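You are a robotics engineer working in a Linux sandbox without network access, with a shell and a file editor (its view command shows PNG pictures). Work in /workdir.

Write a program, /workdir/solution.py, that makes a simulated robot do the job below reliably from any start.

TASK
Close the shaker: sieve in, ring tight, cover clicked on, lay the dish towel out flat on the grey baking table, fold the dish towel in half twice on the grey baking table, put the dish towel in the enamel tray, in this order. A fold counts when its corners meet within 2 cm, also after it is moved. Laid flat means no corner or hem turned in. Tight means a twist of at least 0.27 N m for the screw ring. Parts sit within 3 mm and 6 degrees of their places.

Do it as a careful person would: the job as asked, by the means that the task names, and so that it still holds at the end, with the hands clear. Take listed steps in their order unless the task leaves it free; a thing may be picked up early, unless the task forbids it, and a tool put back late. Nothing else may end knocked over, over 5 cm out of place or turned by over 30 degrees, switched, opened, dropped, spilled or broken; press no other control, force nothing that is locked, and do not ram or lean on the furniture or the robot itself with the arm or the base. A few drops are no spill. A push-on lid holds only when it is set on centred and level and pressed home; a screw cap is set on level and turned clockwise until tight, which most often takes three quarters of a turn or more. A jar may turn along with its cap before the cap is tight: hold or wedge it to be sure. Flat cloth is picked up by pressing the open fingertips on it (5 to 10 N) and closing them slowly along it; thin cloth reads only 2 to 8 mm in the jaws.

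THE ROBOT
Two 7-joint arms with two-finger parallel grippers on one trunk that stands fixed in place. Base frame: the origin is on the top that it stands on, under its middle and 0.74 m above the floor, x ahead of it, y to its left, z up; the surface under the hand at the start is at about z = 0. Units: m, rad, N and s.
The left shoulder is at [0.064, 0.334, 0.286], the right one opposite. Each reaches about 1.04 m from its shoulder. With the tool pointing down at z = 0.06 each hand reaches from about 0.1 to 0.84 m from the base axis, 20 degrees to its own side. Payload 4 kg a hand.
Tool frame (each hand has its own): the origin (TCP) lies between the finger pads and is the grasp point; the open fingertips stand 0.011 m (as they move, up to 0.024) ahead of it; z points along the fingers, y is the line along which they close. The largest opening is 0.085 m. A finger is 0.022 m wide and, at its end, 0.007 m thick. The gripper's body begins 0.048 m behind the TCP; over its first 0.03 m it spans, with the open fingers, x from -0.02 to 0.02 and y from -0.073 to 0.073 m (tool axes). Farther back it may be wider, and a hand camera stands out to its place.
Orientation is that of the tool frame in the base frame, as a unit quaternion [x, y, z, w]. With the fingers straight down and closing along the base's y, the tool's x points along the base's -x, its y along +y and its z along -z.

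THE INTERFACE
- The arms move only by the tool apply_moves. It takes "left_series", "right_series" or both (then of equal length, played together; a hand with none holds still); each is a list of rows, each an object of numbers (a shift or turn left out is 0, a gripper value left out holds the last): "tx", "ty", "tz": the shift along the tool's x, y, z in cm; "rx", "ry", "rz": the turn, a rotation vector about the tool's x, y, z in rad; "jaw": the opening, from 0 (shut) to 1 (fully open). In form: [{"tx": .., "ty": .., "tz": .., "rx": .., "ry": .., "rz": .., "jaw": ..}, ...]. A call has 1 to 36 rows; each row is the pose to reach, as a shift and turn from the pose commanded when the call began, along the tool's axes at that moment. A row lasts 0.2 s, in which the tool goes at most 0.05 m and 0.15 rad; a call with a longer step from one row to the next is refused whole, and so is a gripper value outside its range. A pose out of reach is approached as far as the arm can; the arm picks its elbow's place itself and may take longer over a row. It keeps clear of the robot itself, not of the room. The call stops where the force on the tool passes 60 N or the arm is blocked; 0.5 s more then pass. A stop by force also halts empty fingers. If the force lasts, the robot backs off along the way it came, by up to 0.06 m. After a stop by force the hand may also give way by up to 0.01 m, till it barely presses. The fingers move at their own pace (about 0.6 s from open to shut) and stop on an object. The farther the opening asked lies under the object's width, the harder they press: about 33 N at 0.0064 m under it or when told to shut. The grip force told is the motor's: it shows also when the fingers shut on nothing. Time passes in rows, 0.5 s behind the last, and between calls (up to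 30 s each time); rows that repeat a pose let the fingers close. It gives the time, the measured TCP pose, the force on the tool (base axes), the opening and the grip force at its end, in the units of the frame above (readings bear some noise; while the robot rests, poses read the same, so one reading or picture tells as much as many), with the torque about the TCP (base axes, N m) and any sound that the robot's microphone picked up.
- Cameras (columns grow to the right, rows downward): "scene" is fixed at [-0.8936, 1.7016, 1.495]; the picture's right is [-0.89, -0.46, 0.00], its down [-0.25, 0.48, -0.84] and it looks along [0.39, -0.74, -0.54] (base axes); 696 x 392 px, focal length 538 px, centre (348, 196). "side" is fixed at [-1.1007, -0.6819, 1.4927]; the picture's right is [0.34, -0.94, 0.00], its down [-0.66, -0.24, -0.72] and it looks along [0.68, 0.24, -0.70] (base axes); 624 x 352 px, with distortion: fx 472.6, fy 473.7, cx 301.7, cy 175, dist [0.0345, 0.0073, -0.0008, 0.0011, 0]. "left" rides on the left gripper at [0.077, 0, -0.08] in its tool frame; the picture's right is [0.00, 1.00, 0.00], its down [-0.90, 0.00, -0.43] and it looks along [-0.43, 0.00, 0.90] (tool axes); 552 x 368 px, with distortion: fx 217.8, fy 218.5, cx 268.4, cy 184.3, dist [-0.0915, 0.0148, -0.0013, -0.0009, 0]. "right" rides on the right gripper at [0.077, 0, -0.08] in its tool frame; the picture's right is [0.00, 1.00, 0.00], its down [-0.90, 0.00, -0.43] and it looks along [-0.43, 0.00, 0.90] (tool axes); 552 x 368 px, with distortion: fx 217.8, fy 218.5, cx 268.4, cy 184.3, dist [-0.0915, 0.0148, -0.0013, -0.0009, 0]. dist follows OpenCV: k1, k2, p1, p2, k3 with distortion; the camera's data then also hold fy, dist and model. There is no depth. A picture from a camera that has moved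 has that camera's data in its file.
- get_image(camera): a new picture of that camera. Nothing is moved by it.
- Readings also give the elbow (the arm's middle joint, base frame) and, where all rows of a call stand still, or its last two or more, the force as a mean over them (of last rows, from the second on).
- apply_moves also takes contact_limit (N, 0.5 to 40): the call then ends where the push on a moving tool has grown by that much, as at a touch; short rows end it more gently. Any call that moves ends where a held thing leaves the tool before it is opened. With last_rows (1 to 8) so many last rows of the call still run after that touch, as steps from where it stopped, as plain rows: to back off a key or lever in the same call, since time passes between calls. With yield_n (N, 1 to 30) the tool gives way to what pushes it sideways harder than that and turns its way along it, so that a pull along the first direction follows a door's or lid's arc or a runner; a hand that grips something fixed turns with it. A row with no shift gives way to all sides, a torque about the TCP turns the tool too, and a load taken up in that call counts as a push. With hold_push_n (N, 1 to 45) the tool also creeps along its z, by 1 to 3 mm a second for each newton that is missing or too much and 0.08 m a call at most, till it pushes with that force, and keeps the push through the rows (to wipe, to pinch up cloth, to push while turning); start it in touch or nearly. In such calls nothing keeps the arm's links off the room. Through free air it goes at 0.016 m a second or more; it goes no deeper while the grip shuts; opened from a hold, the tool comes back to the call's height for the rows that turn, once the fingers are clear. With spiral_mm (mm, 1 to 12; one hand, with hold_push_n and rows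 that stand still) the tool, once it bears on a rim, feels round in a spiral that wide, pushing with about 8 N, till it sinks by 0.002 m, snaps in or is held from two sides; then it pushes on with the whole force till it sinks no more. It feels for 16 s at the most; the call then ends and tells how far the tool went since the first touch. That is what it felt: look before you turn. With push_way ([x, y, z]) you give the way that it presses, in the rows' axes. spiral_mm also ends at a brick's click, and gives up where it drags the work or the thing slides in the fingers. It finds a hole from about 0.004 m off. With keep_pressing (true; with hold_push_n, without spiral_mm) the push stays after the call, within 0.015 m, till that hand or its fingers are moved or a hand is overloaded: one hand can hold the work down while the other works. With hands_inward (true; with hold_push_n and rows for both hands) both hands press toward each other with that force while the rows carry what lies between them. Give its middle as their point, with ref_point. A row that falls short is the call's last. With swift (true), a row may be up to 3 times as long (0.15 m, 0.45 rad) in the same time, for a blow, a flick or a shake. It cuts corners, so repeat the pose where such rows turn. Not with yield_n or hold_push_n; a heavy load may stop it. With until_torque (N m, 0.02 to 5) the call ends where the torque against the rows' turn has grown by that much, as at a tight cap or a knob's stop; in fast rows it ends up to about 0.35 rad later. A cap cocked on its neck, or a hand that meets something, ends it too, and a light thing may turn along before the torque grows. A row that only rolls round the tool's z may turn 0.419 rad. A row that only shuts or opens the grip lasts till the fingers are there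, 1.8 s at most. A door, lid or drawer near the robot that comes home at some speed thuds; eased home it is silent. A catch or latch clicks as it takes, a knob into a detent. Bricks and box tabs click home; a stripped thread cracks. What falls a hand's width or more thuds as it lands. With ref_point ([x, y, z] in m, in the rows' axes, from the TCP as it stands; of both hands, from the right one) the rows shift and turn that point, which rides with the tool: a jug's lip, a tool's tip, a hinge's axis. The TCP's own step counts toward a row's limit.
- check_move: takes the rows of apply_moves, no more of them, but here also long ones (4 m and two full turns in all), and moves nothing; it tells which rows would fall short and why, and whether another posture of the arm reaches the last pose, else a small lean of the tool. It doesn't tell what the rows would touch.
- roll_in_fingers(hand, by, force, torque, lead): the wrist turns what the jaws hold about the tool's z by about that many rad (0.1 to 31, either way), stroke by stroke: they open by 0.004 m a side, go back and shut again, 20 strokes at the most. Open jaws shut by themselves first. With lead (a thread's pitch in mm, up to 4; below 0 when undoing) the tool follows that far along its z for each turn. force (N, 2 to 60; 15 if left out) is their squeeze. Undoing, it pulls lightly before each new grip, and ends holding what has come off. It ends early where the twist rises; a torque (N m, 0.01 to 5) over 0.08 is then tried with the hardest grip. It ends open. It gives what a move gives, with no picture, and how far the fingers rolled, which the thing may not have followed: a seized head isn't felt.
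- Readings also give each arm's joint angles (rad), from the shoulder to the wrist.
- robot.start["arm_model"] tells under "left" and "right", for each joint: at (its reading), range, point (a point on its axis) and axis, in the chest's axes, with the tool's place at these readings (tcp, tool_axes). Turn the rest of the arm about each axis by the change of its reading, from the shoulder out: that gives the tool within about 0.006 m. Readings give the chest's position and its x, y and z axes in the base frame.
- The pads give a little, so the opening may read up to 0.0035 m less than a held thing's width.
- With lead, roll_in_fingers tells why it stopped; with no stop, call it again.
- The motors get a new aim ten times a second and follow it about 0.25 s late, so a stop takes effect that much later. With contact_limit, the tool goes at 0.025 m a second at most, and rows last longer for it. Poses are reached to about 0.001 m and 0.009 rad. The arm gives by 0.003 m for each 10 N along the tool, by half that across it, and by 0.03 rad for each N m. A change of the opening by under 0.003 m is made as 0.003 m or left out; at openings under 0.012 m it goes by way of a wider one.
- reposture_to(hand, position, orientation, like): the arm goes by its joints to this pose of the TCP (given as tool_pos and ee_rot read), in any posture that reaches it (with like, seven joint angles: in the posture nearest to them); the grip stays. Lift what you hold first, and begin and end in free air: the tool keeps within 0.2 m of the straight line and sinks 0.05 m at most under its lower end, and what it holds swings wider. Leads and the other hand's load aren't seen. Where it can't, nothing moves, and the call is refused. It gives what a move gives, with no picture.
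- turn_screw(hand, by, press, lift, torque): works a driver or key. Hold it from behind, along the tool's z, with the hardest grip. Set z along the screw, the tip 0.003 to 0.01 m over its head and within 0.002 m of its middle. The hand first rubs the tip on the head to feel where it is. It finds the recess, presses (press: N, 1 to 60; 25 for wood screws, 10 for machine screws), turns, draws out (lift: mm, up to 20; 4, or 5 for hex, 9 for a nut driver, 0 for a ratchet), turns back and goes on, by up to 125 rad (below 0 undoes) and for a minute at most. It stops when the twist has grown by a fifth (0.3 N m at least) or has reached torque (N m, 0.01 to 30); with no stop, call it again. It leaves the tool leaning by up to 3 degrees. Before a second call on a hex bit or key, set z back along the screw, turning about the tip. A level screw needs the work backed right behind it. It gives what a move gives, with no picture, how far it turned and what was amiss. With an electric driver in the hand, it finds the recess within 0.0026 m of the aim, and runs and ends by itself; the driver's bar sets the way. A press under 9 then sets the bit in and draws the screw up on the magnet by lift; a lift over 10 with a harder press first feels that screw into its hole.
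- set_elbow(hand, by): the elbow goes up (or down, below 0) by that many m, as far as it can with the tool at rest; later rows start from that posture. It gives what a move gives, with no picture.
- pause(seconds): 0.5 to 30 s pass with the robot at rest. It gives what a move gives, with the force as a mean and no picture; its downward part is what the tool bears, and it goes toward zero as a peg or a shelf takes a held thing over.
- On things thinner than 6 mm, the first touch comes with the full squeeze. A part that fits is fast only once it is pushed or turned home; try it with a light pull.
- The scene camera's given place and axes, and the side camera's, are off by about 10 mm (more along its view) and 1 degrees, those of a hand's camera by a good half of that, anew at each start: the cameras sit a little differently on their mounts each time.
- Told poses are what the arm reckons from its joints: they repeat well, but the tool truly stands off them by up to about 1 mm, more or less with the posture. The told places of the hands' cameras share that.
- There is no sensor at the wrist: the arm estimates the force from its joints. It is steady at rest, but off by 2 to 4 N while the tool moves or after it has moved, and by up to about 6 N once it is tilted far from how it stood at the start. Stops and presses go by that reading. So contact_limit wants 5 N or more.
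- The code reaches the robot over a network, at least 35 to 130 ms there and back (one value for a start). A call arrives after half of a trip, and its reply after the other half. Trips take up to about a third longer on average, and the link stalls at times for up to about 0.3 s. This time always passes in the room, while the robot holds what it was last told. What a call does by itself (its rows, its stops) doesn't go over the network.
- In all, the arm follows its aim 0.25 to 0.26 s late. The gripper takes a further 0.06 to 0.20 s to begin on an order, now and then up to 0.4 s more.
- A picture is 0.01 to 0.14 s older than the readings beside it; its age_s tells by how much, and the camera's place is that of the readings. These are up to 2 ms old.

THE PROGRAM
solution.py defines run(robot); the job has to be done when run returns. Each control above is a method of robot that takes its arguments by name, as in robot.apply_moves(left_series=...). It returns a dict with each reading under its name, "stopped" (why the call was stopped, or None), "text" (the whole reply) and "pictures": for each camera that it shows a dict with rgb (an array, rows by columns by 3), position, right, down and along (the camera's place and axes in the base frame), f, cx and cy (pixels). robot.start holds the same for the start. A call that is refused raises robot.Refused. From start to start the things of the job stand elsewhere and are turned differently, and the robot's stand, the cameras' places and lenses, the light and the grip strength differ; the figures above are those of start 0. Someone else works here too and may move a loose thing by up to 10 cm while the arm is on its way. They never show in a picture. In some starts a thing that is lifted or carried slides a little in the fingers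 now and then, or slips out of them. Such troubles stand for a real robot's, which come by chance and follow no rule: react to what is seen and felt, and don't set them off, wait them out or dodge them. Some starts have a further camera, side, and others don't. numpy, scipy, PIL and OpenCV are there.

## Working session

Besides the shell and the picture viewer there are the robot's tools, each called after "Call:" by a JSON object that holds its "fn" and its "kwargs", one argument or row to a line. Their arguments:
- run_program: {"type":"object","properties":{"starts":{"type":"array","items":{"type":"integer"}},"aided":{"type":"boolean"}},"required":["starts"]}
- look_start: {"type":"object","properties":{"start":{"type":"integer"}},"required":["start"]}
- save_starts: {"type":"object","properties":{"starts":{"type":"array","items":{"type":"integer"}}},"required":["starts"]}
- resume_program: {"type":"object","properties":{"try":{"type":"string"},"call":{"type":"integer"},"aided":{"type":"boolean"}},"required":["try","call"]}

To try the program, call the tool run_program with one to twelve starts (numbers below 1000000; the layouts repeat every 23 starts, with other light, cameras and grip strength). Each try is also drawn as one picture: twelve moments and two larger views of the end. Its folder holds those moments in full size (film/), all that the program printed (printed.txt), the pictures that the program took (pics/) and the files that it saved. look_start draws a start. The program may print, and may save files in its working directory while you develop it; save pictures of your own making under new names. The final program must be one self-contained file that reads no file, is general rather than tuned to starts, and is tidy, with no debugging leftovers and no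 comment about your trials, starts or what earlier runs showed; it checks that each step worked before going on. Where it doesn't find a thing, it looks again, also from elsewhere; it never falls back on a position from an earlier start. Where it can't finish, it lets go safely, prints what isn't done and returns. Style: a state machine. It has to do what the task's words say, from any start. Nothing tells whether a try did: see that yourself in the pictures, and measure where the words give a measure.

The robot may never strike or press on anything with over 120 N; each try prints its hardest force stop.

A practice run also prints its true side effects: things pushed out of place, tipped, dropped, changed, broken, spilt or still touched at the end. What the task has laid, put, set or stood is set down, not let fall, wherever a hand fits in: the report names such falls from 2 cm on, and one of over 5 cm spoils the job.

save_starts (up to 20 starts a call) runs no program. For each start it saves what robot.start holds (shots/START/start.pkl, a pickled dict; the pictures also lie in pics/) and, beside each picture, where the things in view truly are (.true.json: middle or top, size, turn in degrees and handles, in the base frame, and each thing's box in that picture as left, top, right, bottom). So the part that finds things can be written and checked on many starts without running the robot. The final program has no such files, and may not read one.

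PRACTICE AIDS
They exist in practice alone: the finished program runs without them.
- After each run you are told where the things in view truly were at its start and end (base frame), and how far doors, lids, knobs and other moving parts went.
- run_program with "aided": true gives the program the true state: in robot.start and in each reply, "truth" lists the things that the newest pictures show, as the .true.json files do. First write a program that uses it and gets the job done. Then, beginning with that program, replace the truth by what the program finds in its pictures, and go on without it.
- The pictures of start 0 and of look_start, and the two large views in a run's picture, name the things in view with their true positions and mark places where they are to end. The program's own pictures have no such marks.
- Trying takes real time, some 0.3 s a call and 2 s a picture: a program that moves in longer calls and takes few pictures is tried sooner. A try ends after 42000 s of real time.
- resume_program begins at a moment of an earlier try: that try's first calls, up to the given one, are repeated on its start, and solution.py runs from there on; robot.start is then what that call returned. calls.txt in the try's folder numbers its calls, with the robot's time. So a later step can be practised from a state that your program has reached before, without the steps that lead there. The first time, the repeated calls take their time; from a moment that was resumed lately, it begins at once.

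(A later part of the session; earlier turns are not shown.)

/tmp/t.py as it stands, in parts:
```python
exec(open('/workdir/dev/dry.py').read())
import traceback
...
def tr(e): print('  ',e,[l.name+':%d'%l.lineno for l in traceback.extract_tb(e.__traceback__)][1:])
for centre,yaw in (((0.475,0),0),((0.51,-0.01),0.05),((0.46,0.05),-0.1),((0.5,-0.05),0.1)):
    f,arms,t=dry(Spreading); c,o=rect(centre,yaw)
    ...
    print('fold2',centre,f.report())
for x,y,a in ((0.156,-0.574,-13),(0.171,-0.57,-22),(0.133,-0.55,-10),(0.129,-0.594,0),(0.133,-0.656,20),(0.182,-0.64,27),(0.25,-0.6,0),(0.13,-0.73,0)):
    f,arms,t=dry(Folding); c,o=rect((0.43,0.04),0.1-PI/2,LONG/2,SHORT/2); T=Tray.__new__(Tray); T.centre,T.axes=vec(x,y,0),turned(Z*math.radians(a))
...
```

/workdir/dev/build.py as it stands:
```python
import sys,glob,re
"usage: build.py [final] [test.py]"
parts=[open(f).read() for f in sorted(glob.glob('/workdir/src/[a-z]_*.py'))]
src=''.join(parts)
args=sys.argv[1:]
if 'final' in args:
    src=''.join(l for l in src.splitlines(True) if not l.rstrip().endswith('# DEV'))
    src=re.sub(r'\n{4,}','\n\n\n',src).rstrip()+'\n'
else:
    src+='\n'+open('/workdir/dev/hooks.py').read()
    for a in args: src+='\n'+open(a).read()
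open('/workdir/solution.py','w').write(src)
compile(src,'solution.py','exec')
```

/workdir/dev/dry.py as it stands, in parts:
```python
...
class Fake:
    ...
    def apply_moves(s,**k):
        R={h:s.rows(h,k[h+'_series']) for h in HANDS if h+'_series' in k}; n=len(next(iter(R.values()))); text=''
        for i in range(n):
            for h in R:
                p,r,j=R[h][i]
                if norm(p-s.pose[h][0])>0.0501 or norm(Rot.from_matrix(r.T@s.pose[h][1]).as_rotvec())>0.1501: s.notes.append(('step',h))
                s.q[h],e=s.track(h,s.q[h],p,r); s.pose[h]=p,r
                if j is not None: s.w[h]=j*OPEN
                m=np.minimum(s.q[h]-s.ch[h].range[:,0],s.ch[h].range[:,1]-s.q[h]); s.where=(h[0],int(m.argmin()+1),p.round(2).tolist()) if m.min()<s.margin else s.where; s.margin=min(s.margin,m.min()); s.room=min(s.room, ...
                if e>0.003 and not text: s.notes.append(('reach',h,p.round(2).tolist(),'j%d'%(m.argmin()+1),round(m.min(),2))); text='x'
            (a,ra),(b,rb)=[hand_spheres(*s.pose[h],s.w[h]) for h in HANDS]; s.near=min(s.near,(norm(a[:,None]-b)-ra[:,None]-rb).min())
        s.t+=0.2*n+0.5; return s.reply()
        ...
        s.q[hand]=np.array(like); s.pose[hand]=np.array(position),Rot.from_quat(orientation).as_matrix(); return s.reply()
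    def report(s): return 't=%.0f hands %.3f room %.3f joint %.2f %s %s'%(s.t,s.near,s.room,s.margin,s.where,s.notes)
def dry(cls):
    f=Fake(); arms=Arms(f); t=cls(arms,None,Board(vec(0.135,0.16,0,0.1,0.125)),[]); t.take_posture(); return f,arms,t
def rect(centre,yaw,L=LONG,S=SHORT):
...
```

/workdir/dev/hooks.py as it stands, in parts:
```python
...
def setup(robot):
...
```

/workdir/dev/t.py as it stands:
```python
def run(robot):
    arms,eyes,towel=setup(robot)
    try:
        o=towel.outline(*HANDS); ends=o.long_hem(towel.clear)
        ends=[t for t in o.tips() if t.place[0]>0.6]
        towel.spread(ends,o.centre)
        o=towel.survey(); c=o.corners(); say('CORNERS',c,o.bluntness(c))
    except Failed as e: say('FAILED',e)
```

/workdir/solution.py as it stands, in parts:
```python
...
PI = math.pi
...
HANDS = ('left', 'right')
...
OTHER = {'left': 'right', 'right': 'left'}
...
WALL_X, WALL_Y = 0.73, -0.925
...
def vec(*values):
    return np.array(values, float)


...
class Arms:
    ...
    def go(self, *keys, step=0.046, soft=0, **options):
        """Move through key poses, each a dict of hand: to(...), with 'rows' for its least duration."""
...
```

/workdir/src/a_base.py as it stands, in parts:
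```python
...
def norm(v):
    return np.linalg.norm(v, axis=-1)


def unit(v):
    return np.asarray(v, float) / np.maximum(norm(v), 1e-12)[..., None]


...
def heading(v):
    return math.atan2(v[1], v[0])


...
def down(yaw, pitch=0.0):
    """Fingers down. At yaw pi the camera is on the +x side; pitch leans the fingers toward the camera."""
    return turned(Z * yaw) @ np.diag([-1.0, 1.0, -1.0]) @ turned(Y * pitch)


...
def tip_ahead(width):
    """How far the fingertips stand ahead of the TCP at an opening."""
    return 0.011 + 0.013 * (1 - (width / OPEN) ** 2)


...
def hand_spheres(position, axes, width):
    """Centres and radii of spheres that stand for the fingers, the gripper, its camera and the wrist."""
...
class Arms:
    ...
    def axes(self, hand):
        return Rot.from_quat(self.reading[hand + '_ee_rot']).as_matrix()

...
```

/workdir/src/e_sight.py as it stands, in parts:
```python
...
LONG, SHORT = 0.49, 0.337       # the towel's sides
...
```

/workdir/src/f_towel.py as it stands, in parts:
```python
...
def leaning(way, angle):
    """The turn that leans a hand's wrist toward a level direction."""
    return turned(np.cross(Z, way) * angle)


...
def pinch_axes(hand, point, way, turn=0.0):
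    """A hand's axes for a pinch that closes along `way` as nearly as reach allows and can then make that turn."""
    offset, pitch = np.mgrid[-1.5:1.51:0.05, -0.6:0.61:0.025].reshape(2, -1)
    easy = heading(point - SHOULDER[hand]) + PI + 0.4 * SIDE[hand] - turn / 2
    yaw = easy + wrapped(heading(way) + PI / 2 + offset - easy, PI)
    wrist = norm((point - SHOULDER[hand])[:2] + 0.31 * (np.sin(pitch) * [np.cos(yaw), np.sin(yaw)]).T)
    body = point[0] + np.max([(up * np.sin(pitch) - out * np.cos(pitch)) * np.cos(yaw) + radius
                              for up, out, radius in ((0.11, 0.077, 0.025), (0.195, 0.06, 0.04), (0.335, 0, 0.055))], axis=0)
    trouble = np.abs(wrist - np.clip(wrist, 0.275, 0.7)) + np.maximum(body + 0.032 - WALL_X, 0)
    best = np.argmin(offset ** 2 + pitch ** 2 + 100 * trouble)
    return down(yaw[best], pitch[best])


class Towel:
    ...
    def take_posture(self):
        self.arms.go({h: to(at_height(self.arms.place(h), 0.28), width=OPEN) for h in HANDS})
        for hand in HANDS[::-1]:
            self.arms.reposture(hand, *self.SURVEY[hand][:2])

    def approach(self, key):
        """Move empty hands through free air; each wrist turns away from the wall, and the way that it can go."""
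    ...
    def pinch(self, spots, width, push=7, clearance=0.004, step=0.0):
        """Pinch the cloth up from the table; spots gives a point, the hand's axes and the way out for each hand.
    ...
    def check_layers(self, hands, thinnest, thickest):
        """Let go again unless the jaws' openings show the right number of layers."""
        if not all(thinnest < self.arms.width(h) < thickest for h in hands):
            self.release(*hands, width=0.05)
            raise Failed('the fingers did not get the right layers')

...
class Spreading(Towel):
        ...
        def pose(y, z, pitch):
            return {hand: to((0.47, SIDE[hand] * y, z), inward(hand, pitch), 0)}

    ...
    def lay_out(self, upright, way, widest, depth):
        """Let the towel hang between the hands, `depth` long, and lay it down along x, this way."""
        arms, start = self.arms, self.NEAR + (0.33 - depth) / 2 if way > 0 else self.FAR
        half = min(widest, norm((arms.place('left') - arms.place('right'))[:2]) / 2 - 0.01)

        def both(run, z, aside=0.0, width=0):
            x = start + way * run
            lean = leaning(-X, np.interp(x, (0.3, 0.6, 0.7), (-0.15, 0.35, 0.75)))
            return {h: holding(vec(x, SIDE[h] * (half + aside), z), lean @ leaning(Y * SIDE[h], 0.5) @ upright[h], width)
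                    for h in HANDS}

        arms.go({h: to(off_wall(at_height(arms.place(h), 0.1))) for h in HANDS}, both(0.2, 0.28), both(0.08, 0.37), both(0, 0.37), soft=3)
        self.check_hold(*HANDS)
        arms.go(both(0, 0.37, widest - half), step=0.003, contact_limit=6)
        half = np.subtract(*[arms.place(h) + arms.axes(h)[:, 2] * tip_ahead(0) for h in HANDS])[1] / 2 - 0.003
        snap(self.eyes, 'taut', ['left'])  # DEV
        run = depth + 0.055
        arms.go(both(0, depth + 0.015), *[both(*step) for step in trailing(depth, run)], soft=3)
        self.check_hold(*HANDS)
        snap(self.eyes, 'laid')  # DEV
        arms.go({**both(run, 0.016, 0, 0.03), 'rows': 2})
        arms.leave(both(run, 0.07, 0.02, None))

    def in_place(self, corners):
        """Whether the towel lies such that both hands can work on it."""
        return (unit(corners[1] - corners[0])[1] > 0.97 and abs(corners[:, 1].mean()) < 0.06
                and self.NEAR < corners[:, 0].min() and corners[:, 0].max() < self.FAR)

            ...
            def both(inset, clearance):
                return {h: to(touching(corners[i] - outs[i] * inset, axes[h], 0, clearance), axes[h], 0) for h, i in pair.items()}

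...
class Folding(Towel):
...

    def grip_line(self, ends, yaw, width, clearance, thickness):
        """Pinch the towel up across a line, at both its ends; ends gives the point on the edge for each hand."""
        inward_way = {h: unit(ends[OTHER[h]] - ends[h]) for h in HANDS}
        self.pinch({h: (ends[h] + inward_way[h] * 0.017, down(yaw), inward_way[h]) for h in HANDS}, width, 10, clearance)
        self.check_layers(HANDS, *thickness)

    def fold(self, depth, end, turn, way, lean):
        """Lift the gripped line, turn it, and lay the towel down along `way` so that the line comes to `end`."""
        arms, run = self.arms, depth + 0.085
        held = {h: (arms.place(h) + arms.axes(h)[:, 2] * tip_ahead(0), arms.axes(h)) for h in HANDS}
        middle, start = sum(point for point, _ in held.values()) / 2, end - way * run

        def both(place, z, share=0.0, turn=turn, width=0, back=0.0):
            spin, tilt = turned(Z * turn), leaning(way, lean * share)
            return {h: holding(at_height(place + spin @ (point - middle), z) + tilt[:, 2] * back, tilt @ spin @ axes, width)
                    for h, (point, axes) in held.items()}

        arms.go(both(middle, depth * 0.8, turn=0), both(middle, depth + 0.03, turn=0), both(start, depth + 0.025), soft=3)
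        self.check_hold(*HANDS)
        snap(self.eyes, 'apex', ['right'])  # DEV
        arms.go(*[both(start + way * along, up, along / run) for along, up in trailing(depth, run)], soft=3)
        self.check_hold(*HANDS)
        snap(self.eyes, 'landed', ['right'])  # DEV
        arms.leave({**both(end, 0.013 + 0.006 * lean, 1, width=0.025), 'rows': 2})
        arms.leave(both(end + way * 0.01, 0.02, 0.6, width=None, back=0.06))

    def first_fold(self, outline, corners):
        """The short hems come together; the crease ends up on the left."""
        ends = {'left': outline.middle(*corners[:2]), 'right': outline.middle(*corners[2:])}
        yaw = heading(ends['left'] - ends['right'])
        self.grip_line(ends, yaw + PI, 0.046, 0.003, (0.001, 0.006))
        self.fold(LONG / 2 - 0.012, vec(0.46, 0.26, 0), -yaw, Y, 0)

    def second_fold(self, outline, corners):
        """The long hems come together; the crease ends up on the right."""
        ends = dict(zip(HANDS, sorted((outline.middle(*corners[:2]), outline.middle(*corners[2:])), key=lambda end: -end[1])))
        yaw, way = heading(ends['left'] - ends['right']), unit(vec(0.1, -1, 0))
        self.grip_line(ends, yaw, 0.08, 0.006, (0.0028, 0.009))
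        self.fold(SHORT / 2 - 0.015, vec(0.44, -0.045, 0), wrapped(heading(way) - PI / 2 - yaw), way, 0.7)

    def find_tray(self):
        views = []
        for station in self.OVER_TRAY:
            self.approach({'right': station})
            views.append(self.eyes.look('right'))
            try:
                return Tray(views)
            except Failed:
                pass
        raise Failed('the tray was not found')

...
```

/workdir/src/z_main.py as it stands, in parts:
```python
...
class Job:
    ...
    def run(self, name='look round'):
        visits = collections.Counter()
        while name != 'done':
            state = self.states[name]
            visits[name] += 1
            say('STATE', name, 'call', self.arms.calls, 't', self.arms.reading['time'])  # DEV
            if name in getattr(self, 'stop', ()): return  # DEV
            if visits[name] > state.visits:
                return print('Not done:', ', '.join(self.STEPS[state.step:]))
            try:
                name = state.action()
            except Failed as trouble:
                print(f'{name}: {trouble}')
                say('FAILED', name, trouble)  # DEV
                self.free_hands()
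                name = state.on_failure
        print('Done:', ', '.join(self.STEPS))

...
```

```bash
cd /workdir && cat src/e_sight.py src/b_view.py && cat dev/off.py dev/g.sh dev/l.sh && python3 /tmp/t.py
```

```text
# ---------------------------------------------------------------- seeing the towel and the tray

LONG, SHORT = 0.49, 0.337       # the towel's sides
Tip = collections.namedtuple('Tip', 'place out angle')


def disc(radius):
    return cv2.getStructuringElement(cv2.MORPH_ELLIPSE, (2 * radius + 1,) * 2)


def dye(view):
    """How much of the towel's red each pixel shows; wood and enamel, which are yellow too, show none."""
    return view.redness - np.maximum(view.yellowness, 0) * 0.8


class Plan:
    """Views joined into a map of a level plane, with a pixel to the millimetre (rows along x, columns along y)."""

    def __init__(self, views, centre, reach, solids=(), height=0.002):
        self.origin = vec(centre[0] - reach[0], centre[1] - reach[1], height)
        cells = np.moveaxis(np.mgrid[:int(2000 * reach[0]), :int(2000 * reach[1])], 0, -1)
        points = self.world(cells)
        self.dye, self.level, self.yellow, best = (np.zeros(cells.shape[:2], np.float32) for _ in range(4))
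        for view in views:
            coarse = view.project(self.world(np.moveaxis(np.mgrid[1.5:len(cells):4, 1.5:cells.shape[1]:4], 0, -1)))
            pixels = cv2.resize(coarse.astype(np.float32), None, fx=4, fy=4)[:len(cells), :cells.shape[1]]
            pixels = np.pad(pixels, [(0, n - m) for n, m in zip(cells.shape, pixels.shape)], 'edge')
            sharpness = (sample(view.clear(solids, 4), pixels) > 0.99) * (view.place[2] - height) / norm(points - view.place) ** 3
            better = sharpness > best
            for target, image in ((self.dye, dye(view)), (self.level, view.level), (self.yellow, view.yellowness)):
                target[better] = sample(image, pixels)[better]
            best = np.maximum(best, sharpness)
        self.seen = best > 0

    def world(self, cells):
        return self.origin + np.concatenate([cells * 0.001, np.zeros(np.shape(cells)[:-1] + (1,))], axis=-1)

    def at(self, image, points):
        return sample(image.astype(np.float32), (points - self.origin)[..., 1::-1] * 1000)

    def grain(self, points, way):
        """How well the checks round these points run along and across a direction, from -1 to 1."""
        smooth = cv2.GaussianBlur(self.dye, (0, 0), 1.5)
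        slope = (cv2.Sobel(smooth, -1, 0, 1) + 1j * cv2.Sobel(smooth, -1, 1, 0)) * np.exp(-1j * heading(way))
        power = np.abs(slope) ** 2 * cv2.erode(self.seen.astype(np.uint8), disc(5))
        fit, misfit = (self.at(cv2.blur(power * wave(4 * np.angle(slope)), (36, 36)), points) for wave in (np.cos, np.sin))
        return fit / (np.hypot(fit, misfit) + 1e-3)

    def towel(self):
        """The cells that the towel covers: its checks, with the pale stripes between them closed."""
        dyed = self.dye > np.maximum(0.1, 0.45 * cv2.dilate(self.dye, disc(3)))
        dyed = cv2.morphologyEx(dyed.astype(np.uint8), cv2.MORPH_OPEN, np.ones((3, 3)))
        dyed &= cv2.dilate((self.dye > 0.45).astype(np.uint8), disc(16))
        patches = blobs(cv2.morphologyEx(dyed, cv2.MORPH_CLOSE, disc(9)), 6000)
        if not patches:
            raise Failed('the towel is not in view')
        return patches[0]


class Outline:
    """The edge of the towel on a plan, as points in order round it."""

    def __init__(self, plan):
        self.plan, self.mask = plan, plan.towel()
        cells = max(cv2.findContours(self.mask.astype(np.uint8), cv2.RETR_EXTERNAL, cv2.CHAIN_APPROX_NONE)[0], key=len)
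        self.area, cells = cv2.contourArea(cells) * 1e-6, cells[:, 0, ::-1]
        self.points = plan.world(cells) * [1, 1, 0]
        self.true = cv2.erode(plan.seen.astype(np.uint8), disc(4), borderValue=0)[tuple(cells.T)] > 0
        self.centre = plan.world(np.argwhere(self.mask).mean(axis=0)) * [1, 1, 0]

    def line(self, start, end):
        """The straight piece of edge near a stretch: a point on it, and its direction."""
        along = unit(end - start)
        offsets = self.points[self.true] - start
        near = (0 < offsets @ along) & (offsets @ along < norm(end - start)) & (np.abs(offsets @ np.cross(Z, along)) < 0.02)
        if near.sum() < 25:
            raise Failed("the towel's edge is not in view")
        dx, dy, x, y = cv2.fitLine((offsets[near, :2] * 1000).astype(np.float32), cv2.DIST_L1, 0, 0.01, 0.01).ravel()
        return start + vec(x, y, 0) / 1000, vec(dx, dy, 0) * np.sign(vec(dx, dy, 0) @ along)

    def corner(self, tip, first, second, span=0.11):
        """Where the edges that leave a tip in about these directions meet, and their true directions."""
        for _ in range(2):
            (p, first), (q, second) = (self.line(tip + way * 0.022, tip + way * span) for way in (first, second))
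            if abs(first @ second) > 0.9:
                raise Failed('the towel has no corner there')
            tip = p + first * np.linalg.solve(np.c_[first[:2], -second[:2]], (q - p)[:2])[0]
        return tip, first, second

    def tips(self):
        """Where the outline comes to a point: the place, the way it points and its angle."""
        ring, found = gaussian_filter1d(self.points, 3, axis=0, mode='wrap'), []
        back, ahead = (unit(np.roll(ring, shift, axis=0) - ring) for shift in (26, -26))
        angles, out = np.arccos(np.clip((back * ahead).sum(axis=1), -1, 1)), -unit(back + ahead)
        convex = self.plan.at(self.mask, ring - out * 0.01) > self.plan.at(self.mask, ring + out * 0.01)
        angles[~convex | ~minimum_filter1d(self.true, 21, mode='wrap')] = PI
        for i in np.flatnonzero((angles == minimum_filter1d(angles, 51, mode='wrap')) & (angles < 2.5)):
            found.append(Tip(self.points[i], out[i], angles[i]))
        return found

    def long_hem(self, usable=bool):
        """The two tips that are likeliest to be the ends of an uncovered long hem; None if there are none."""
        found = []
        for first, second in itertools.combinations(filter(usable, self.tips()), 2):
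            way, length = second.place - first.place, norm(second.place - first.place)
            if LONG - 0.075 < length < LONG + 0.025:
                line, inside = first.place + np.linspace(0.08, 0.92, 16)[:, None] * way, unit(np.cross(Z, way))
                inside *= np.sign(inside @ (self.centre - first.place))
                straight = self.plan.grain(line + inside * 0.028, way).mean()
                bare = 1 - self.plan.at(self.mask, line - inside * 0.02).mean()
                blunt = sum(max(0, tip.angle - 1.75) for tip in (first, second))
                found.append((straight + 0.5 * bare - blunt - 6 * abs(length - LONG), first, second))
                say('hem', first.place, second.place, 'len %.3f straight %.2f bare %.2f blunt %.2f -> %.2f' % (length, straight, bare, blunt, found[-1][0]))  # DEV
        score, *ends = max(found, key=lambda hem: hem[0], default=[0])
        return ends if score > 0.25 else None

    def corners(self):
        """The corners of a four-sided towel, anticlockwise, beginning with a long side that runs toward +y or +x."""
        centre, size, angle = cv2.minAreaRect((self.points[:, :2] * 1000).astype(np.float32))
        along = turned(Z * (math.radians(angle) + PI / 2 * (size[1] > size[0])))[:, 0]
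        along *= np.sign(along @ (0.5, 1, 0))
        across = np.cross(Z, along)
        return np.array([self.corner((vec(*centre, 0) + along * a * max(size) / 2 + across * b * min(size) / 2) / 1000,
                                     -along * a, -across * b)[0] for a, b in ((-1, -1), (1, -1), (1, 1), (-1, 1))])

    def bluntness(self, corners):
        return np.array([norm(self.points - corner).min() for corner in corners])

    def rectangle(self, long, short, slack):
        """The corners, if the towel is a straight-sided rectangle of this size within the slack; else None."""
        try:
            corners = self.corners()
        except Failed:
            return None
        sides = np.roll(corners, -1, axis=0) - corners
        points = self.points[self.true & (norm(self.points[:, None] - corners).min(axis=1) > 0.05)]
        bulge = np.abs(np.einsum('psk,sk->ps', points[:, None] - corners, unit(np.cross(Z, sides)))).min(axis=1).max()
        skew = abs(norm(corners[0] - corners[2]) - norm(corners[1] - corners[3]))
        say('RECT', mm(corners[:, :2]), 'sides', mm(norm(sides)), 'bulge', mm(bulge), 'skew', mm(skew), 'blunt', mm(self.bluntness(corners)))  # DEV
        return corners if max(*np.abs(norm(sides) - (long, short) * 2), bulge, skew / 2) < slack else None

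    def middle(self, start, end):
        """The point of the edge halfway between two corners."""
        halfway = (start + end) / 2
        point, along = self.line(halfway - unit(end - start) * 0.07, halfway + unit(end - start) * 0.07)
        return point + along * ((halfway - point) @ along)


class Tray:
    """The enamel tray, found as a rectangle of its size that is creamier than the table."""

    HALF, RIM = vec(0.155, 0.125), 0.028

    def __init__(self, views):
        plan, cell = Plan(views, (0.2, -0.62), (0.264, 0.3), height=self.RIM), 3
        cream = np.clip((cv2.blur(plan.yellow, (5, 5)) - np.percentile(plan.yellow[plan.seen], 40)) / 0.025 - 1, -1, 1)
        votes = (cream * (plan.seen & ~cv2.dilate((plan.dye > 0.15).astype(np.uint8), disc(12)).astype(bool)))[::cell, ::cell]
        grid, fits = np.moveaxis(np.mgrid[-80:81, -80:81], 0, -1) * cell * 0.001, []
        for yaw in np.radians(np.arange(-90, 90, 2)):
            beyond = (np.abs(grid @ turned(Z * yaw)[:2, :2]) - self.HALF).max(axis=-1)
            band = (np.clip(-beyond / 0.002, -1, 1) * (np.abs(beyond) < 0.03)).astype(np.float32)
            score = cv2.filter2D(votes, -1, band, borderType=cv2.BORDER_CONSTANT) / np.abs(band).sum()
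            fits.append((score.max(), yaw, np.array(np.unravel_index(score.argmax(), score.shape))))
        score, yaw, place = max(fits, key=lambda fit: fit[0])
        self.centre, self.axes = plan.world(place * cell) * [1, 1, 0], turned(Z * yaw)
        say('TRAY', self.centre, round(math.degrees(yaw)), float(score))  # DEV
        if score < 0.45:
            raise Failed('the tray is not in view')

    def beyond(self, points):
        """How far points lie outside the rim (below 0: inside)."""
        return (np.abs((points - self.centre) @ self.axes)[..., :2] - self.HALF).max(axis=-1)


def red_patch(view, solids=()):
    """Where the towel lies as one view shows it, as points of the table; None if it does not show."""
    red = cv2.morphologyEx(((dye(view) > 0.45) * view.clear(solids)).astype(np.uint8), cv2.MORPH_OPEN, np.ones((2, 2)))
    for patch in blobs(cv2.morphologyEx(red, cv2.MORPH_CLOSE, disc(6)), 300)[:2]:
        points = view.on_plane(pixels_of(patch), 0.02) * [1, 1, 0]
        x, y, _ = np.median(points, axis=0)
        if -0.07 < x < WALL_X and WALL_Y < y < 0.47:
            return points
    return None

# ---------------------------------------------------------------- pictures

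class Camera:
    """What is learnt about a camera: its offset from the told pose (own axes) and how it renders grey."""

    def __init__(self):
        self.mount, self.grey = np.zeros(6), None


class View:
    """One picture, with its geometry and its colours relative to the grey table."""

    def __init__(self, picture, camera, tool=None, load=None):
        self.camera, self.tool, self.load = camera, tool, load
        self.told = np.array(picture['position'], float)
        self.told_axes = Rot.from_matrix(np.column_stack([picture[k] for k in ('right', 'down', 'along')])).as_matrix()
        self.focal = vec(picture['f'], picture.get('fy', picture['f']))
        self.centre = vec(picture['cx'], picture['cy'])
        self.dist = np.array(picture.get('dist', np.zeros(5)), float)
        rgb = picture['rgb'].astype(np.float32)
        level = rgb.mean(axis=2)
        bright = (level >= np.median(level)) & (rgb.max(axis=2) < 250)
        if camera.grey is None:
            camera.grey = np.median(rgb[bright] / level[bright, None], axis=0)
        self.rgb = rgb / (camera.grey * np.median(level[bright])).astype(np.float32)
        red, green, blue = cv2.split(cv2.GaussianBlur(self.rgb, (0, 0), 0.6))
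        self.level = (red + green + blue) / 3
        self.redness = np.log((red + 0.06) / (green + 0.06))
        self.yellowness = np.log((green + 0.06) / (blue + 0.06))
        self.colour = cv2.merge([self.level, 1.5 * (red - green), 1.5 * (green - blue)])

    @property
    def place(self):
        return self.told + self.told_axes @ self.camera.mount[:3]

    @property
    def axes(self):
        return self.told_axes @ turned(self.camera.mount[3:])

    def project(self, points):
        local = (points - self.place) @ self.axes
        flat = local[..., :2] / np.maximum(local[..., 2:], 1e-3)
        x, y = np.moveaxis(flat / np.maximum(norm(flat) / 2, 1)[..., None], -1, 0)
        k1, k2, p1, p2, k3 = self.dist
        r2 = x * x + y * y
        scale = 1 + r2 * (k1 + r2 * (k2 + r2 * k3))
        return np.stack([x * scale + 2 * p1 * x * y + p2 * (r2 + 2 * x * x),
                         y * scale + 2 * p2 * x * y + p1 * (r2 + 2 * y * y)], axis=-1) * self.focal + self.centre

    def rays(self, pixels):
        matrix = np.array([[self.focal[0], 0, self.centre[0]], [0, self.focal[1], self.centre[1]], [0, 0, 1]])
        flat = cv2.undistortPoints(np.array(pixels, float).reshape(-1, 1, 2), matrix, self.dist).reshape(-1, 2)
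        return unit(np.c_[flat, np.ones(len(flat))] @ self.axes.T)

    def on_plane(self, pixels, height):
        rays = self.rays(pixels)
        return self.place + rays * ((height - self.place[2]) / np.minimum(rays[:, 2:], -1e-3))

    def clear(self, solids=(), margin=3):
        """1 where the picture is hidden neither by the hand's fingers and load nor by the hull of one of the solids."""
        mask = np.ones(self.level.shape, np.uint8)
        solids = list(solids)
        if self.tool is not None:
            position, axes, width = self.tool
            tip, half = tip_ahead(width), width / 2
            sections = [(0.011, half, half + 0.008, tip), (0.011, half, half + 0.012, tip - 0.036),
                        (0.019, half - 0.006, half + 0.03, tip - 0.042), (0.02, 0, 0.075, -0.055)]
            solids += [] if self.load is None else [position + self.load @ axes.T]
            for side in (-1, 1):
                rims = [[(x * s, y * side, z) for s in (-1, 1) for y in (inner, outer)] for x, inner, outer, z in sections]
                solids += [position + np.array(a + b) @ axes.T for a, b in zip(rims, rims[1:])]
        for solid in solids:
            cv2.fillConvexPoly(mask, cv2.convexHull(np.round(self.project(solid)).astype(np.int32)), 0)
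        return cv2.erode(mask, np.ones((2 * margin + 1,) * 2), borderValue=0).astype(np.float32)


def sample(image, pixels):
    """Values of an image at an array of pixel positions of any shape; 0 outside."""
    flat = pixels.reshape(-1, 2).astype(np.float32)
    grid = np.resize(flat, (-(-len(flat) // 1024), 1024, 2))
    values = cv2.remap(image, grid[..., 0], grid[..., 1], cv2.INTER_LINEAR)
    return values.reshape(-1, *image.shape[2:])[:len(flat)].reshape(pixels.shape[:-1] + image.shape[2:])


def blobs(mask, least=1):
    """The connected parts of a mask, largest first."""
    _, labels, stats, _ = cv2.connectedComponentsWithStats(mask.astype(np.uint8))
    return [labels == i + 1 for i in np.argsort(-stats[1:, cv2.CC_STAT_AREA]) if stats[i + 1, cv2.CC_STAT_AREA] >= least]


def pixels_of(mask):
    return np.argwhere(mask)[:, ::-1].astype(float)


def outward(view, points, along):
    """Pixels of points on a curve, and the curve's normals in the picture (to the right of `along`, seen from above)."""
    pixels = view.project(points)
    tangent = unit(view.project(points + along * 0.0005) - pixels)
    return pixels, np.stack([-tangent[..., 1], tangent[..., 0]], axis=-1)


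def nearest_edges(image, pixels, normals, reach):
    """Offset along each normal to the best edge within reach, and its contrast. In a
    one-channel image only edges count that fall along the normal."""
    steps = np.arange(-reach - 1, reach + 1.01, 0.25)
    profile = sample(image, pixels[:, None] + steps[:, None] * normals[:, None])
    fall = profile[:, :-6] - profile[:, 6:]
    contrast, steps = norm(fall) if fall.ndim == 3 else fall, steps[3:-3]
    peak = np.pad((contrast[:, 1:-1] >= contrast[:, :-2]) & (contrast[:, 1:-1] > contrast[:, 2:]), ((0, 0), (1, 1)))
    best = np.argmax(peak * contrast * np.exp(-(steps / reach) ** 2), axis=1).clip(1, len(steps) - 2)
    before, top, after = (contrast[np.arange(len(best)), best + i] for i in (-1, 0, 1))
    shift = np.clip((before - after) / np.minimum(2 * (before - 2 * top + after), -1e-6), -0.5, 0.5)
    return steps[best] + 0.25 * shift, top * peak[np.arange(len(best)), best]


def fit_outline(guess, outline, sights, reaches, prior, faint=0.05):
    """Fit a model's outline to the edges in pictures.

    outline(values, view) gives points, tangents and which of them show; sights are (view, image, clear mask);
    prior(values) gives further residuals. Returns the values and the share of the outline found in place."""
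    values = np.array(guess, float)
    for reach in reaches:
        found, shown = [], 0
        for view, image, clear in sights:
            points, along, shows = outline(values, view)
            pixels, normals = outward(view, points, along)
            offset, contrast = nearest_edges(image, pixels, normals, reach)
            shows = shows & (sample(clear, pixels) > 0.9)
            weight = np.sqrt(np.clip(contrast / (3 * faint), 0, 1)) * (contrast > faint) * shows
            found.append((view, pixels + normals * offset[:, None], normals, weight))
            shown += shows.sum()

        def misses(v):
            return np.concatenate([((view.project(outline(v, view)[0]) - edge) * normals).sum(axis=1) * weight
                                   for view, edge, normals, weight in found])

        scale = 0.25 * reach
        values = least_squares(lambda v: np.r_[np.arcsinh(misses(v) / scale) * scale, prior(v)], values,
                               x_scale=0.01, max_nfev=12).x
    weights = np.concatenate([f[3] for f in found])
    return values, ((np.abs(misses(values)) < 0.8 * weights) & (weights > 0)).sum() / max(shown, 12)


class Eyes:
    """Takes pictures with the hand cameras."""

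    def __init__(self, arms):
        self.arms, self.cameras = arms, {h: Camera() for h in HANDS}

    def look(self, hand, load=None):
        """A new view; load is the outline of what the hand holds, as points in the tool's frame."""
        picture = self.arms.call('get_image', camera=hand)['pictures'][hand]
        keep(self.arms, hand, picture, self.cameras[hand])  # DEV
        return View(picture, self.cameras[hand], (self.arms.place(hand), self.arms.axes(hand), self.arms.width(hand)), load)

    def look_from(self, hand, position, axes, load=None):
        self.arms.travel(hand, position, axes, OPEN if load is None else None)
        return self.look(hand, load)

import sys,glob,pickle,time
src=''.join(open(f).read() for f in sorted(glob.glob('/workdir/src/[a-z]_*.py')))
exec(compile(src,'src','exec'))
_log.append(sys.stdout)
def load(f,cams):
    d=pickle.load(open(f,'rb')); h=d.get('cam') or {'l':'left','r':'right','s':'scene'}[os.path.basename(f)[4]]; L=d['last']
    tool=(np.array(L[h+'_tool_pos']),Rot.from_quat(L[h+'_ee_rot']).as_matrix(),L[h+'_gripper_width']) if h in HANDS else None
    v=View(d,cams.setdefault(h,Camera()),tool); v.truth={t['name']:t for t in d.get('truth') or []}; v.raw=d['rgb']; v.name=os.path.basename(f); v.hand=h
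    return v
cd /workdir; for r in runs/$1_*; do echo $r; grep -E "GAPS|FAILED|first|tail|hem|spread|\||${2:-zzz}" $r/log.txt | grep -v "${3:-zzz}" | cut -c1-150; done; date
cd /workdir; r=$(ls -d runs/* | tail -1); echo $r; grep -E "GAPS|FAILED|${1:-zzz}|\|" $r/log.txt | cut -c1-170; python3 dev/mont.py v/a.png 3 ${2:-0.8} $r/p*.png
smooth (0.475, 0) t=23 hands 0.250 room 0.002 joint 0.13 ('l', 4, [0.31, 0.23, 0.02]) []
   the left hand would come too near the furniture ['first_fold:1567', 'grip_line:1540', 'pinch:1367', 'approach:1321', 'leave:243', 'go:219']
fold1 (0.475, 0) t=5 hands 0.101 room 0.002 joint 0.34 ('l', 6, [0.46, -0.02, 0.38]) []
   the right hand would come too near the furniture ['smooth:1525', 'leave:243', 'go:219']
smooth (0.51, -0.01) t=8 hands 0.253 room 0.002 joint 0.34 ('l', 6, [0.46, -0.02, 0.38]) []
   the left hand would come too near the furniture ['first_fold:1567', 'grip_line:1540', 'pinch:1367', 'approach:1321', 'leave:243', 'go:219']
fold1 (0.51, -0.01) t=5 hands 0.079 room 0.002 joint 0.34 ('l', 6, [0.46, -0.02, 0.38]) []
smooth (0.46, 0.05) t=23 hands 0.250 room 0.002 joint 0.12 ('l', 4, [0.32, 0.3, 0.02]) []
fold1 (0.46, 0.05) t=20 hands 0.102 room 0.002 joint 0.04 ('l', 4, [0.61, -0.05, 0.28]) [('reach', 'left', [0.61, -0.06, 0.28], 'j4', np.float64(0.04))]
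   the right hand would come too near the furniture ['smooth:1525', 'leave:243', 'go:219']
smooth (0.5, -0.05) t=8 hands 0.253 room 0.002 joint 0.34 ('l', 6, [0.46, -0.02, 0.38]) []
   the left hand would come too near the furniture ['first_fold:1567', 'grip_line:1540', 'pinch:1367', 'approach:1321', 'leave:243', 'go:219']
fold1 (0.5, -0.05) t=5 hands 0.090 room 0.002 joint 0.34 ('l', 6, [0.46, -0.02, 0.38]) []
fold2 (0.46, 0.14) t=28 hands -0.003 room 0.002 joint 0.03 ('r', 4, [0.52, 0.2, 0.2]) [('reach', 'right', [0.52, 0.2, 0.2], 'j4', np.float64(0.03))]
fold2 (0.47, 0.14) t=28 hands 0.003 room 0.002 joint 0.03 ('r', 4, [0.52, 0.2, 0.2]) [('reach', 'right', [0.52, 0.2, 0.2], 'j4', np.float64(0.03))]
fold2 (0.45, 0.14) t=28 hands -0.008 room 0.002 joint 0.04 ('r', 4, [0.52, 0.2, 0.2]) [('reach', 'right', [0.52, 0.2, 0.2], 'j4', np.float64(0.04))]
tow 0.156 -0.574 -13 t=17 hands 0.187 room 0.002 joint 0.18 ('r', 4, [0.05, -0.62, 0.04]) []
      [ 0.317 -0.056] [(44, -24, 261), (41, -34, 259), (39, -42, 257), (36, -49, 253), (32, -55, 247), (27, -59, 240), (22, -61, 231), (16, -62, 221), (10, -62, 210), (4, -61, 201)]
tow 0.171 -0.57 -22 t=17 hands 0.187 room 0.002 joint 0.18 ('r', 4, [0.06, -0.6, 0.04]) []
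      [ 0.317 -0.056] [(44, -25, 262), (42, -35, 261), (40, -43, 259), (38, -51, 256), (34, -57, 251), (30, -61, 244), (24, -64, 234), (18, -64, 220), (11, -62, 206), (5, -59, 192)]
tow 0.133 -0.55 -10 t=17 hands 0.187 room 0.002 joint 0.18 ('r', 4, [0.03, -0.6, 0.04]) []
      [ 0.317 -0.056] [(43, -24, 260), (40, -33, 257), (37, -41, 253), (33, -48, 248), (29, -52, 242), (23, -56, 235), (18, -58, 226), (13, -59, 218), (7, -59, 210), (2, -59, 204)]
tow 0.129 -0.594 0 t=17 hands 0.187 room 0.002 joint 0.22 ('r', 4, [0.23, -0.57, 0.07]) []
      [ 0.317 -0.056] [(43, -24, 259), (40, -33, 256), (36, -41, 252), (32, -48, 247), (27, -53, 241), (22, -57, 235), (17, -60, 229), (12, -62, 223), (7, -64, 218), (3, -65, 214)]
tow 0.133 -0.656 20 t=17 hands 0.187 room 0.002 joint 0.20 ('r', 4, [0.32, -0.45, 0.06]) []
      [ 0.317 -0.056] [(42, -24, 258), (38, -33, 253), (34, -41, 248), (29, -48, 243), (24, -53, 239), (19, -58, 235), (15, -62, 232), (11, -66, 230), (8, -70, 231), (6, -74, 234)]
tow 0.182 -0.64 27 t=17 hands 0.187 room 0.002 joint 0.21 ('r', 4, [0.27, -0.52, 0.07]) []
      [ 0.317 -0.056] [(42, -24, 258), (39, -33, 254), (35, -41, 250), (30, -47, 245), (26, -52, 241), (22, -56, 237), (18, -60, 235), (15, -64, 235), (13, -69, 237), (12, -74, 241)]
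tow 0.25 -0.6 0 t=17 hands 0.187 room 0.002 joint 0.26 ('r', 4, [0.33, -0.04, 0.02]) []
      [ 0.317 -0.056] [(45, -24, 264), (44, -34, 264), (43, -42, 263), (41, -49, 261), (39, -55, 258), (36, -60, 252), (31, -63, 244), (26, -65, 234), (21, -66, 223), (15, -66, 214)]
tow 0.13 -0.73 0 t=18 hands 0.187 room 0.002 joint 0.26 ('r', 4, [0.33, -0.04, 0.02]) []
      [ 0.317 -0.056] [(43, -25, 260), (40, -35, 258), (37, -45, 255), (33, -53, 252), (29, -61, 248), (25, -67, 244), (20, -72, 238), (15, -76, 232), (9, -79, 224), (3, -79, 214)]
```

```bash
cd /workdir && python3 - <<'E'
import re
p='src/f_towel.py'; s=open(p).read()
old=s[s.index("    body = point[0] + np.max("):s.index("    best = np.argmin(offset")]
new='''    centres, radii = hand_spheres(-Z * tip_ahead(0), np.eye(3), 0.04)
    wallward = -np.c_[np.cos(yaw) * np.cos(pitch), np.sin(yaw), np.cos(yaw) * np.sin(pitch)]
    body = point[0] + (wallward @ centres.T + radii - 0.07 * centres[:, 2])[:, -10:].max(axis=1)
    trouble = np.abs(wrist - np.clip(wrist, 0.275, 0.7)) + np.maximum(body + 0.012 - WALL_X, 0)
'''
s=s.replace(old,new)
s=s.replace('''        inward_way = {h: unit(ends[OTHER[h]] - ends[h]) for h in HANDS}
        self.pinch({h: (ends[h] + inward_way[h] * 0.017, down(yaw), inward_way[h]) for h in HANDS}, width, 10, clearance)
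''','''        spots = {}
        for hand, end in ends.items():
            along = unit(ends[OTHER[hand]] - end)
            spots[hand] = end + along * 0.017, leaning(along, np.interp(end[0], (0.56, 0.63, 0.7), (0, 0.12, 0.6))) @ down(yaw), along
        self.pinch(spots, width, 10, clearance)
''')
s=s.replace('''        def both(place, z, share=0.0, turn=turn, width=0, back=0.0):''','''        def both(place, z, share, turn=turn, width=0, back=0.0):''')
s=s.replace('''arms.go(both(middle, depth * 0.8, turn=0), both(middle, depth + 0.03, turn=0), both(start, depth + 0.025), soft=3)''','''arms.go(both(middle, depth * 0.8, 0, 0), both(middle, depth + 0.03, 0, 0), both(start, depth + 0.025, 0.3), soft=3)''')
s=s.replace('''both(start + way * along, up, along / run) for''','''both(start + way * along, up, max(0.3, along / run)) for''')
open(p,'w').write(s)
p='dev/dry.py'; s=open(p).read()
s=s.replace("s.near=min(s.near,(norm(a[:,None]-b)-ra[:,None]-rb).min())","d=(norm(a[:,None]-b)-ra[:,None]-rb).min()\n            if d<s.near: s.near,s.nw=d,(round(s.t+0.2*i,1),[s.pose[h][0].round(2).tolist() for h in HANDS])")
s=s.replace("return 't=%.0f hands %.3f room %.3f joint %.2f %s %s'%(s.t,s.near,","return 't=%.0f hands %.3f %s room %.3f joint %.2f %s %s'%(s.t,s.near,s.nw if s.near<0.04 else '',")
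s=s.replace("t.take_posture(); return f,arms,t","t.take_posture(); f.near=f.room=f.margin=9; return f,arms,t")
open(p,'w').write(s)
s=open('/tmp/t.py').read()
s=s[:s.index("for x,y,a in")].replace("((0.5,-0.05),0.1))","((0.5,-0.05),0.1),((0.53,0),0),((0.45,0),0))")
open('/tmp/t2.py','w').write(s)
E
python3 /tmp/t2.py; cat dev/t.py; tail -3 runs/056_start3/calls.txt
```

```text
smooth (0.475, 0) t=23 hands 0.250  room 0.020 joint 0.13 ('l', 4, [0.31, 0.23, 0.02]) []
fold1 (0.475, 0) t=20 hands 0.066  room 0.015 joint 0.58 ('l', 6, [0.61, -0.06, 0.28]) []
smooth (0.51, -0.01) t=23 hands 0.247  room 0.015 joint 0.18 ('l', 4, [0.34, 0.22, 0.02]) []
fold1 (0.51, -0.01) t=20 hands -0.008 (3.7, [[0.58, 0.03, 0.12], [0.38, -0.04, 0.11]]) room 0.010 joint 0.57 ('l', 4, [0.61, 0.26, 0.03]) []
smooth (0.46, 0.05) t=23 hands 0.250  room 0.022 joint 0.12 ('l', 4, [0.32, 0.3, 0.02]) []
fold1 (0.46, 0.05) t=20 hands 0.083  room 0.019 joint 0.39 ('l', 6, [0.61, -0.06, 0.28]) []
smooth (0.5, -0.05) t=23 hands 0.248  room 0.013 joint 0.19 ('l', 4, [0.31, 0.17, 0.02]) []
fold1 (0.5, -0.05) t=20 hands 0.020 (3.7, [[0.58, -0.0, 0.12], [0.37, -0.08, 0.11]]) room 0.012 joint 0.50 ('r', 4, [0.35, -0.07, 0.02]) []
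   the left hand would come too near the furniture ['smooth:1526', 'leave:243', 'go:219']
smooth (0.53, 0) t=8 hands 0.245  room 0.038 joint 0.53 ('l', 4, [0.57, 0.2, 0.13]) []
fold1 (0.53, 0) t=21 hands -0.047 (3.9, [[0.59, 0.01, 0.1], [0.39, -0.01, 0.1]]) room 0.009 joint 0.41 ('l', 4, [0.6, 0.26, 0.03]) []
smooth (0.45, 0) t=22 hands 0.247  room 0.035 joint 0.13 ('r', 4, [0.28, -0.24, 0.03]) []
fold1 (0.45, 0) t=20 hands 0.100  room 0.022 joint 0.35 ('l', 6, [0.61, -0.06, 0.28]) []
fold2 (0.46, 0.14) t=28 hands -0.000 (13.7, [[0.38, 0.21, 0.2], [0.49, 0.12, 0.2]]) room 0.033 joint 0.32 ('l', 6, [0.34, -0.07, 0.04]) []
fold2 (0.47, 0.14) t=28 hands 0.005 (13.5, [[0.39, 0.21, 0.2], [0.5, 0.12, 0.2]]) room 0.033 joint 0.32 ('l', 6, [0.34, -0.07, 0.04]) []
fold2 (0.45, 0.14) t=28 hands -0.006 (13.7, [[0.39, 0.21, 0.2], [0.48, 0.12, 0.2]]) room 0.033 joint 0.32 ('l', 6, [0.34, -0.07, 0.04]) []
def run(robot):
    arms,eyes,towel=setup(robot)
    try:
        o=towel.outline(*HANDS); ends=o.long_hem(towel.clear)
        ends=[t for t in o.tips() if t.place[0]>0.6]
        towel.spread(ends,o.centre)
        o=towel.survey(); c=o.corners(); say('CORNERS',c,o.bluntness(c))
    except Failed as e: say('FAILED',e)
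140 274.8 s apply_moves
141 274.9 s get_image
142 275.0 s get_image
```

```bash
cd /workdir && python3 - <<'E'
p='src/f_towel.py'; s=open(p).read()
a=s.index("    def grip_line("); b=s.index("    def fold(")
s=s[:a]+'''    def grip_line(self, ends, axes, width, clearance, thickness):
        """Pinch the towel up across a line, at both its ends; ends gives the point on the edge for each hand."""
        inward_way = {h: unit(ends[OTHER[h]] - ends[h]) for h in HANDS}
        self.pinch({h: (ends[h] + inward_way[h] * 0.017, axes[h], inward_way[h]) for h in HANDS}, width, 10, clearance)
        self.check_layers(HANDS, *thickness)

'''+s[b:]
s=s.replace('''        arms.go(both(middle, depth * 0.8, 0, 0), both(middle, depth + 0.03, 0, 0), both(start, depth + 0.025, 0.3), soft=3)
''','''        shares = np.linspace(0, 1, 2 + int(abs(turn) / 0.4))
        arms.go(both(middle, depth * 0.8, 0, 0),
                *[both(middle + (start - middle) * u, depth + 0.028, 0.3 * u, turn * u) for u in shares], soft=3)
''')
s=s.replace('''        yaw = heading(ends['left'] - ends['right'])
        self.grip_line(ends, yaw + PI, 0.046, 0.003, (0.001, 0.006))
        self.fold(LONG / 2 - 0.012, vec(0.46, 0.26, 0), -yaw, Y, 0)
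''','''        back, far = unit(ends['right'] - ends['left']), ends['left'][0]
        off_the_wall = {'left': np.interp(far, (0.63, 0.7), (0.12, 0.6)), 'right': np.interp(far, (0.655, 0.7), (0, 0.45))}
        self.grip_line(ends, {h: leaning(back, off_the_wall[h]) @ down(heading(back)) for h in HANDS}, 0.046, 0.003, (0.001, 0.006))
        self.fold(LONG / 2 - 0.012, vec(0.46, 0.26, 0), -heading(-back), Y, 0)
''')
s=s.replace("self.grip_line(ends, yaw, 0.08, 0.006, (0.0028, 0.009))","self.grip_line(ends, dict.fromkeys(HANDS, down(yaw)), 0.08, 0.006, (0.0028, 0.009))")
s=s.replace("run = depth + 0.055\n","run = depth + 0.05\n")
s=s.replace("corners[:, 0].max() < self.FAR)","corners[:, 0].max() < self.FAR - 0.007)")
open(p,'w').write(s)
s=open('/tmp/t2.py').read()
s=s.replace("((0.53,0),0)","((0.524,0),0)")
open('/tmp/t2.py','w').write(s)
E
python3 /tmp/t2.py
```

```text
smooth (0.475, 0) t=23 hands 0.250  room 0.020 joint 0.13 ('l', 4, [0.31, 0.23, 0.02]) []
fold1 (0.475, 0) t=20 hands 0.066  room 0.015 joint 0.58 ('l', 6, [0.61, -0.06, 0.28]) []
smooth (0.51, -0.01) t=23 hands 0.247  room 0.015 joint 0.18 ('l', 4, [0.34, 0.22, 0.02]) []
fold1 (0.51, -0.01) t=20 hands 0.029 (3.7, [[0.58, 0.03, 0.12], [0.38, -0.04, 0.12]]) room 0.010 joint 0.47 ('r', 4, [0.36, -0.02, 0.03]) []
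smooth (0.46, 0.05) t=23 hands 0.250  room 0.022 joint 0.12 ('l', 4, [0.32, 0.3, 0.02]) []
fold1 (0.46, 0.05) t=20 hands 0.082  room 0.020 joint 0.39 ('l', 6, [0.61, -0.06, 0.28]) []
smooth (0.5, -0.05) t=23 hands 0.248  room 0.013 joint 0.19 ('l', 4, [0.31, 0.17, 0.02]) []
fold1 (0.5, -0.05) t=20 hands 0.036 (3.9, [[0.59, -0.02, 0.1], [0.37, -0.07, 0.1]]) room 0.012 joint 0.41 ('r', 4, [0.36, -0.06, 0.02]) []
smooth (0.524, 0) t=23 hands 0.245  room 0.012 joint 0.24 ('l', 4, [0.36, 0.24, 0.02]) []
fold1 (0.524, 0) t=20 hands 0.013 (4.1, [[0.6, 0.0, 0.09], [0.38, -0.0, 0.09]]) room 0.009 joint 0.44 ('l', 4, [0.6, 0.26, 0.03]) []
smooth (0.45, 0) t=22 hands 0.247  room 0.035 joint 0.13 ('r', 4, [0.28, -0.24, 0.03]) []
fold1 (0.45, 0) t=20 hands 0.096  room 0.024 joint 0.39 ('l', 6, [0.61, -0.06, 0.28]) []
fold2 (0.46, 0.14) t=29 hands 0.008 (22.3, [[0.34, -0.1, 0.1], [0.46, -0.23, 0.15]]) room 0.033 joint 0.31 ('l', 6, [0.34, -0.07, 0.04]) []
fold2 (0.47, 0.14) t=28 hands 0.008 (21.7, [[0.34, -0.1, 0.1], [0.46, -0.23, 0.15]]) room 0.033 joint 0.31 ('l', 6, [0.34, -0.07, 0.04]) []
fold2 (0.45, 0.14) t=29 hands 0.008 (22.3, [[0.34, -0.1, 0.1], [0.46, -0.23, 0.15]]) room 0.033 joint 0.31 ('l', 6, [0.34, -0.07, 0.04]) []
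```

```bash
cd /workdir && python3 - <<'E'
p='src/f_towel.py'; s=open(p).read()
s=s.replace("np.interp(far, (0.655, 0.7), (0, 0.45))","np.interp(far, (0.65, 0.7), (0, 0.55))")
s=s.replace("""            self.approach({'right': station})
            views""","""            self.approach({**self.SURVEY, 'right': station})
            views""")
open(p,'w').write(s)
s=open('/tmp/t2.py').read()
s=s.replace("t.approach({'right':t.OVER_TRAY[0]})","t.approach({**t.SURVEY,'right':t.OVER_TRAY[0]})")
open('/tmp/t2.py','w').write(s)
E
python3 /tmp/t2.py | grep fold
cat > dev/t.py <<'E'
def run(robot):
    job=setup(robot); job.run('turn to towel')
E
python3 dev/build.py dev/t.py
```

```text
fold1 (0.475, 0) t=20 hands 0.066  room 0.015 joint 0.58 ('l', 6, [0.61, -0.06, 0.28]) []
fold1 (0.51, -0.01) t=20 hands 0.041  room 0.010 joint 0.42 ('r', 4, [0.36, -0.02, 0.03]) []
fold1 (0.46, 0.05) t=20 hands 0.082  room 0.020 joint 0.39 ('l', 6, [0.61, -0.06, 0.28]) []
fold1 (0.5, -0.05) t=20 hands 0.047  room 0.012 joint 0.36 ('r', 4, [0.36, -0.06, 0.02]) []
fold1 (0.524, 0) t=20 hands 0.025 (3.9, [[0.59, 0.01, 0.1], [0.38, -0.01, 0.1]]) room 0.009 joint 0.41 ('r', 4, [0.37, -0.0, 0.03]) []
fold1 (0.45, 0) t=20 hands 0.096  room 0.024 joint 0.39 ('l', 6, [0.61, -0.06, 0.28]) []
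fold2 (0.46, 0.14) t=29 hands 0.038 (21.9, [[0.36, -0.06, 0.12], [0.5, -0.15, 0.13]]) room 0.033 joint 0.31 ('l', 6, [0.34, -0.07, 0.04]) []
fold2 (0.47, 0.14) t=28 hands 0.038 (21.3, [[0.36, -0.06, 0.12], [0.5, -0.15, 0.13]]) room 0.033 joint 0.31 ('l', 6, [0.34, -0.07, 0.04]) []
fold2 (0.45, 0.14) t=29 hands 0.038 (21.9, [[0.36, -0.06, 0.12], [0.5, -0.15, 0.13]]) room 0.033 joint 0.31 ('l', 6, [0.34, -0.07, 0.04]) []
```

```bash
cd /workdir && sed -i "s/            if name in getattr(self, 'stop', ()): return  # DEV/            if name in getattr(self, 'stop', ()) or self.arms.reading['time'] > getattr(self, 'until', 1e9): return  # DEV/" src/z_main.py && cat > dev/t.py <<'E'
def run(robot):
    job=setup(robot); job.until=300; job.run('turn to towel')
E
python3 dev/build.py dev/t.py; grep -n "until" solution.py | head
```

```text
254:        """Move slowly until the hand or its load touches something; tells whether it did."""
1454:        """Hand over hand until two opposite corners are held, then lay the towel out by them."""
1672:            if name in getattr(self, 'stop', ()) or self.arms.reading['time'] > getattr(self, 'until', 1e9): return  # DEV
1837:    job=setup(robot); job.until=300; job.run('turn to towel')
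```

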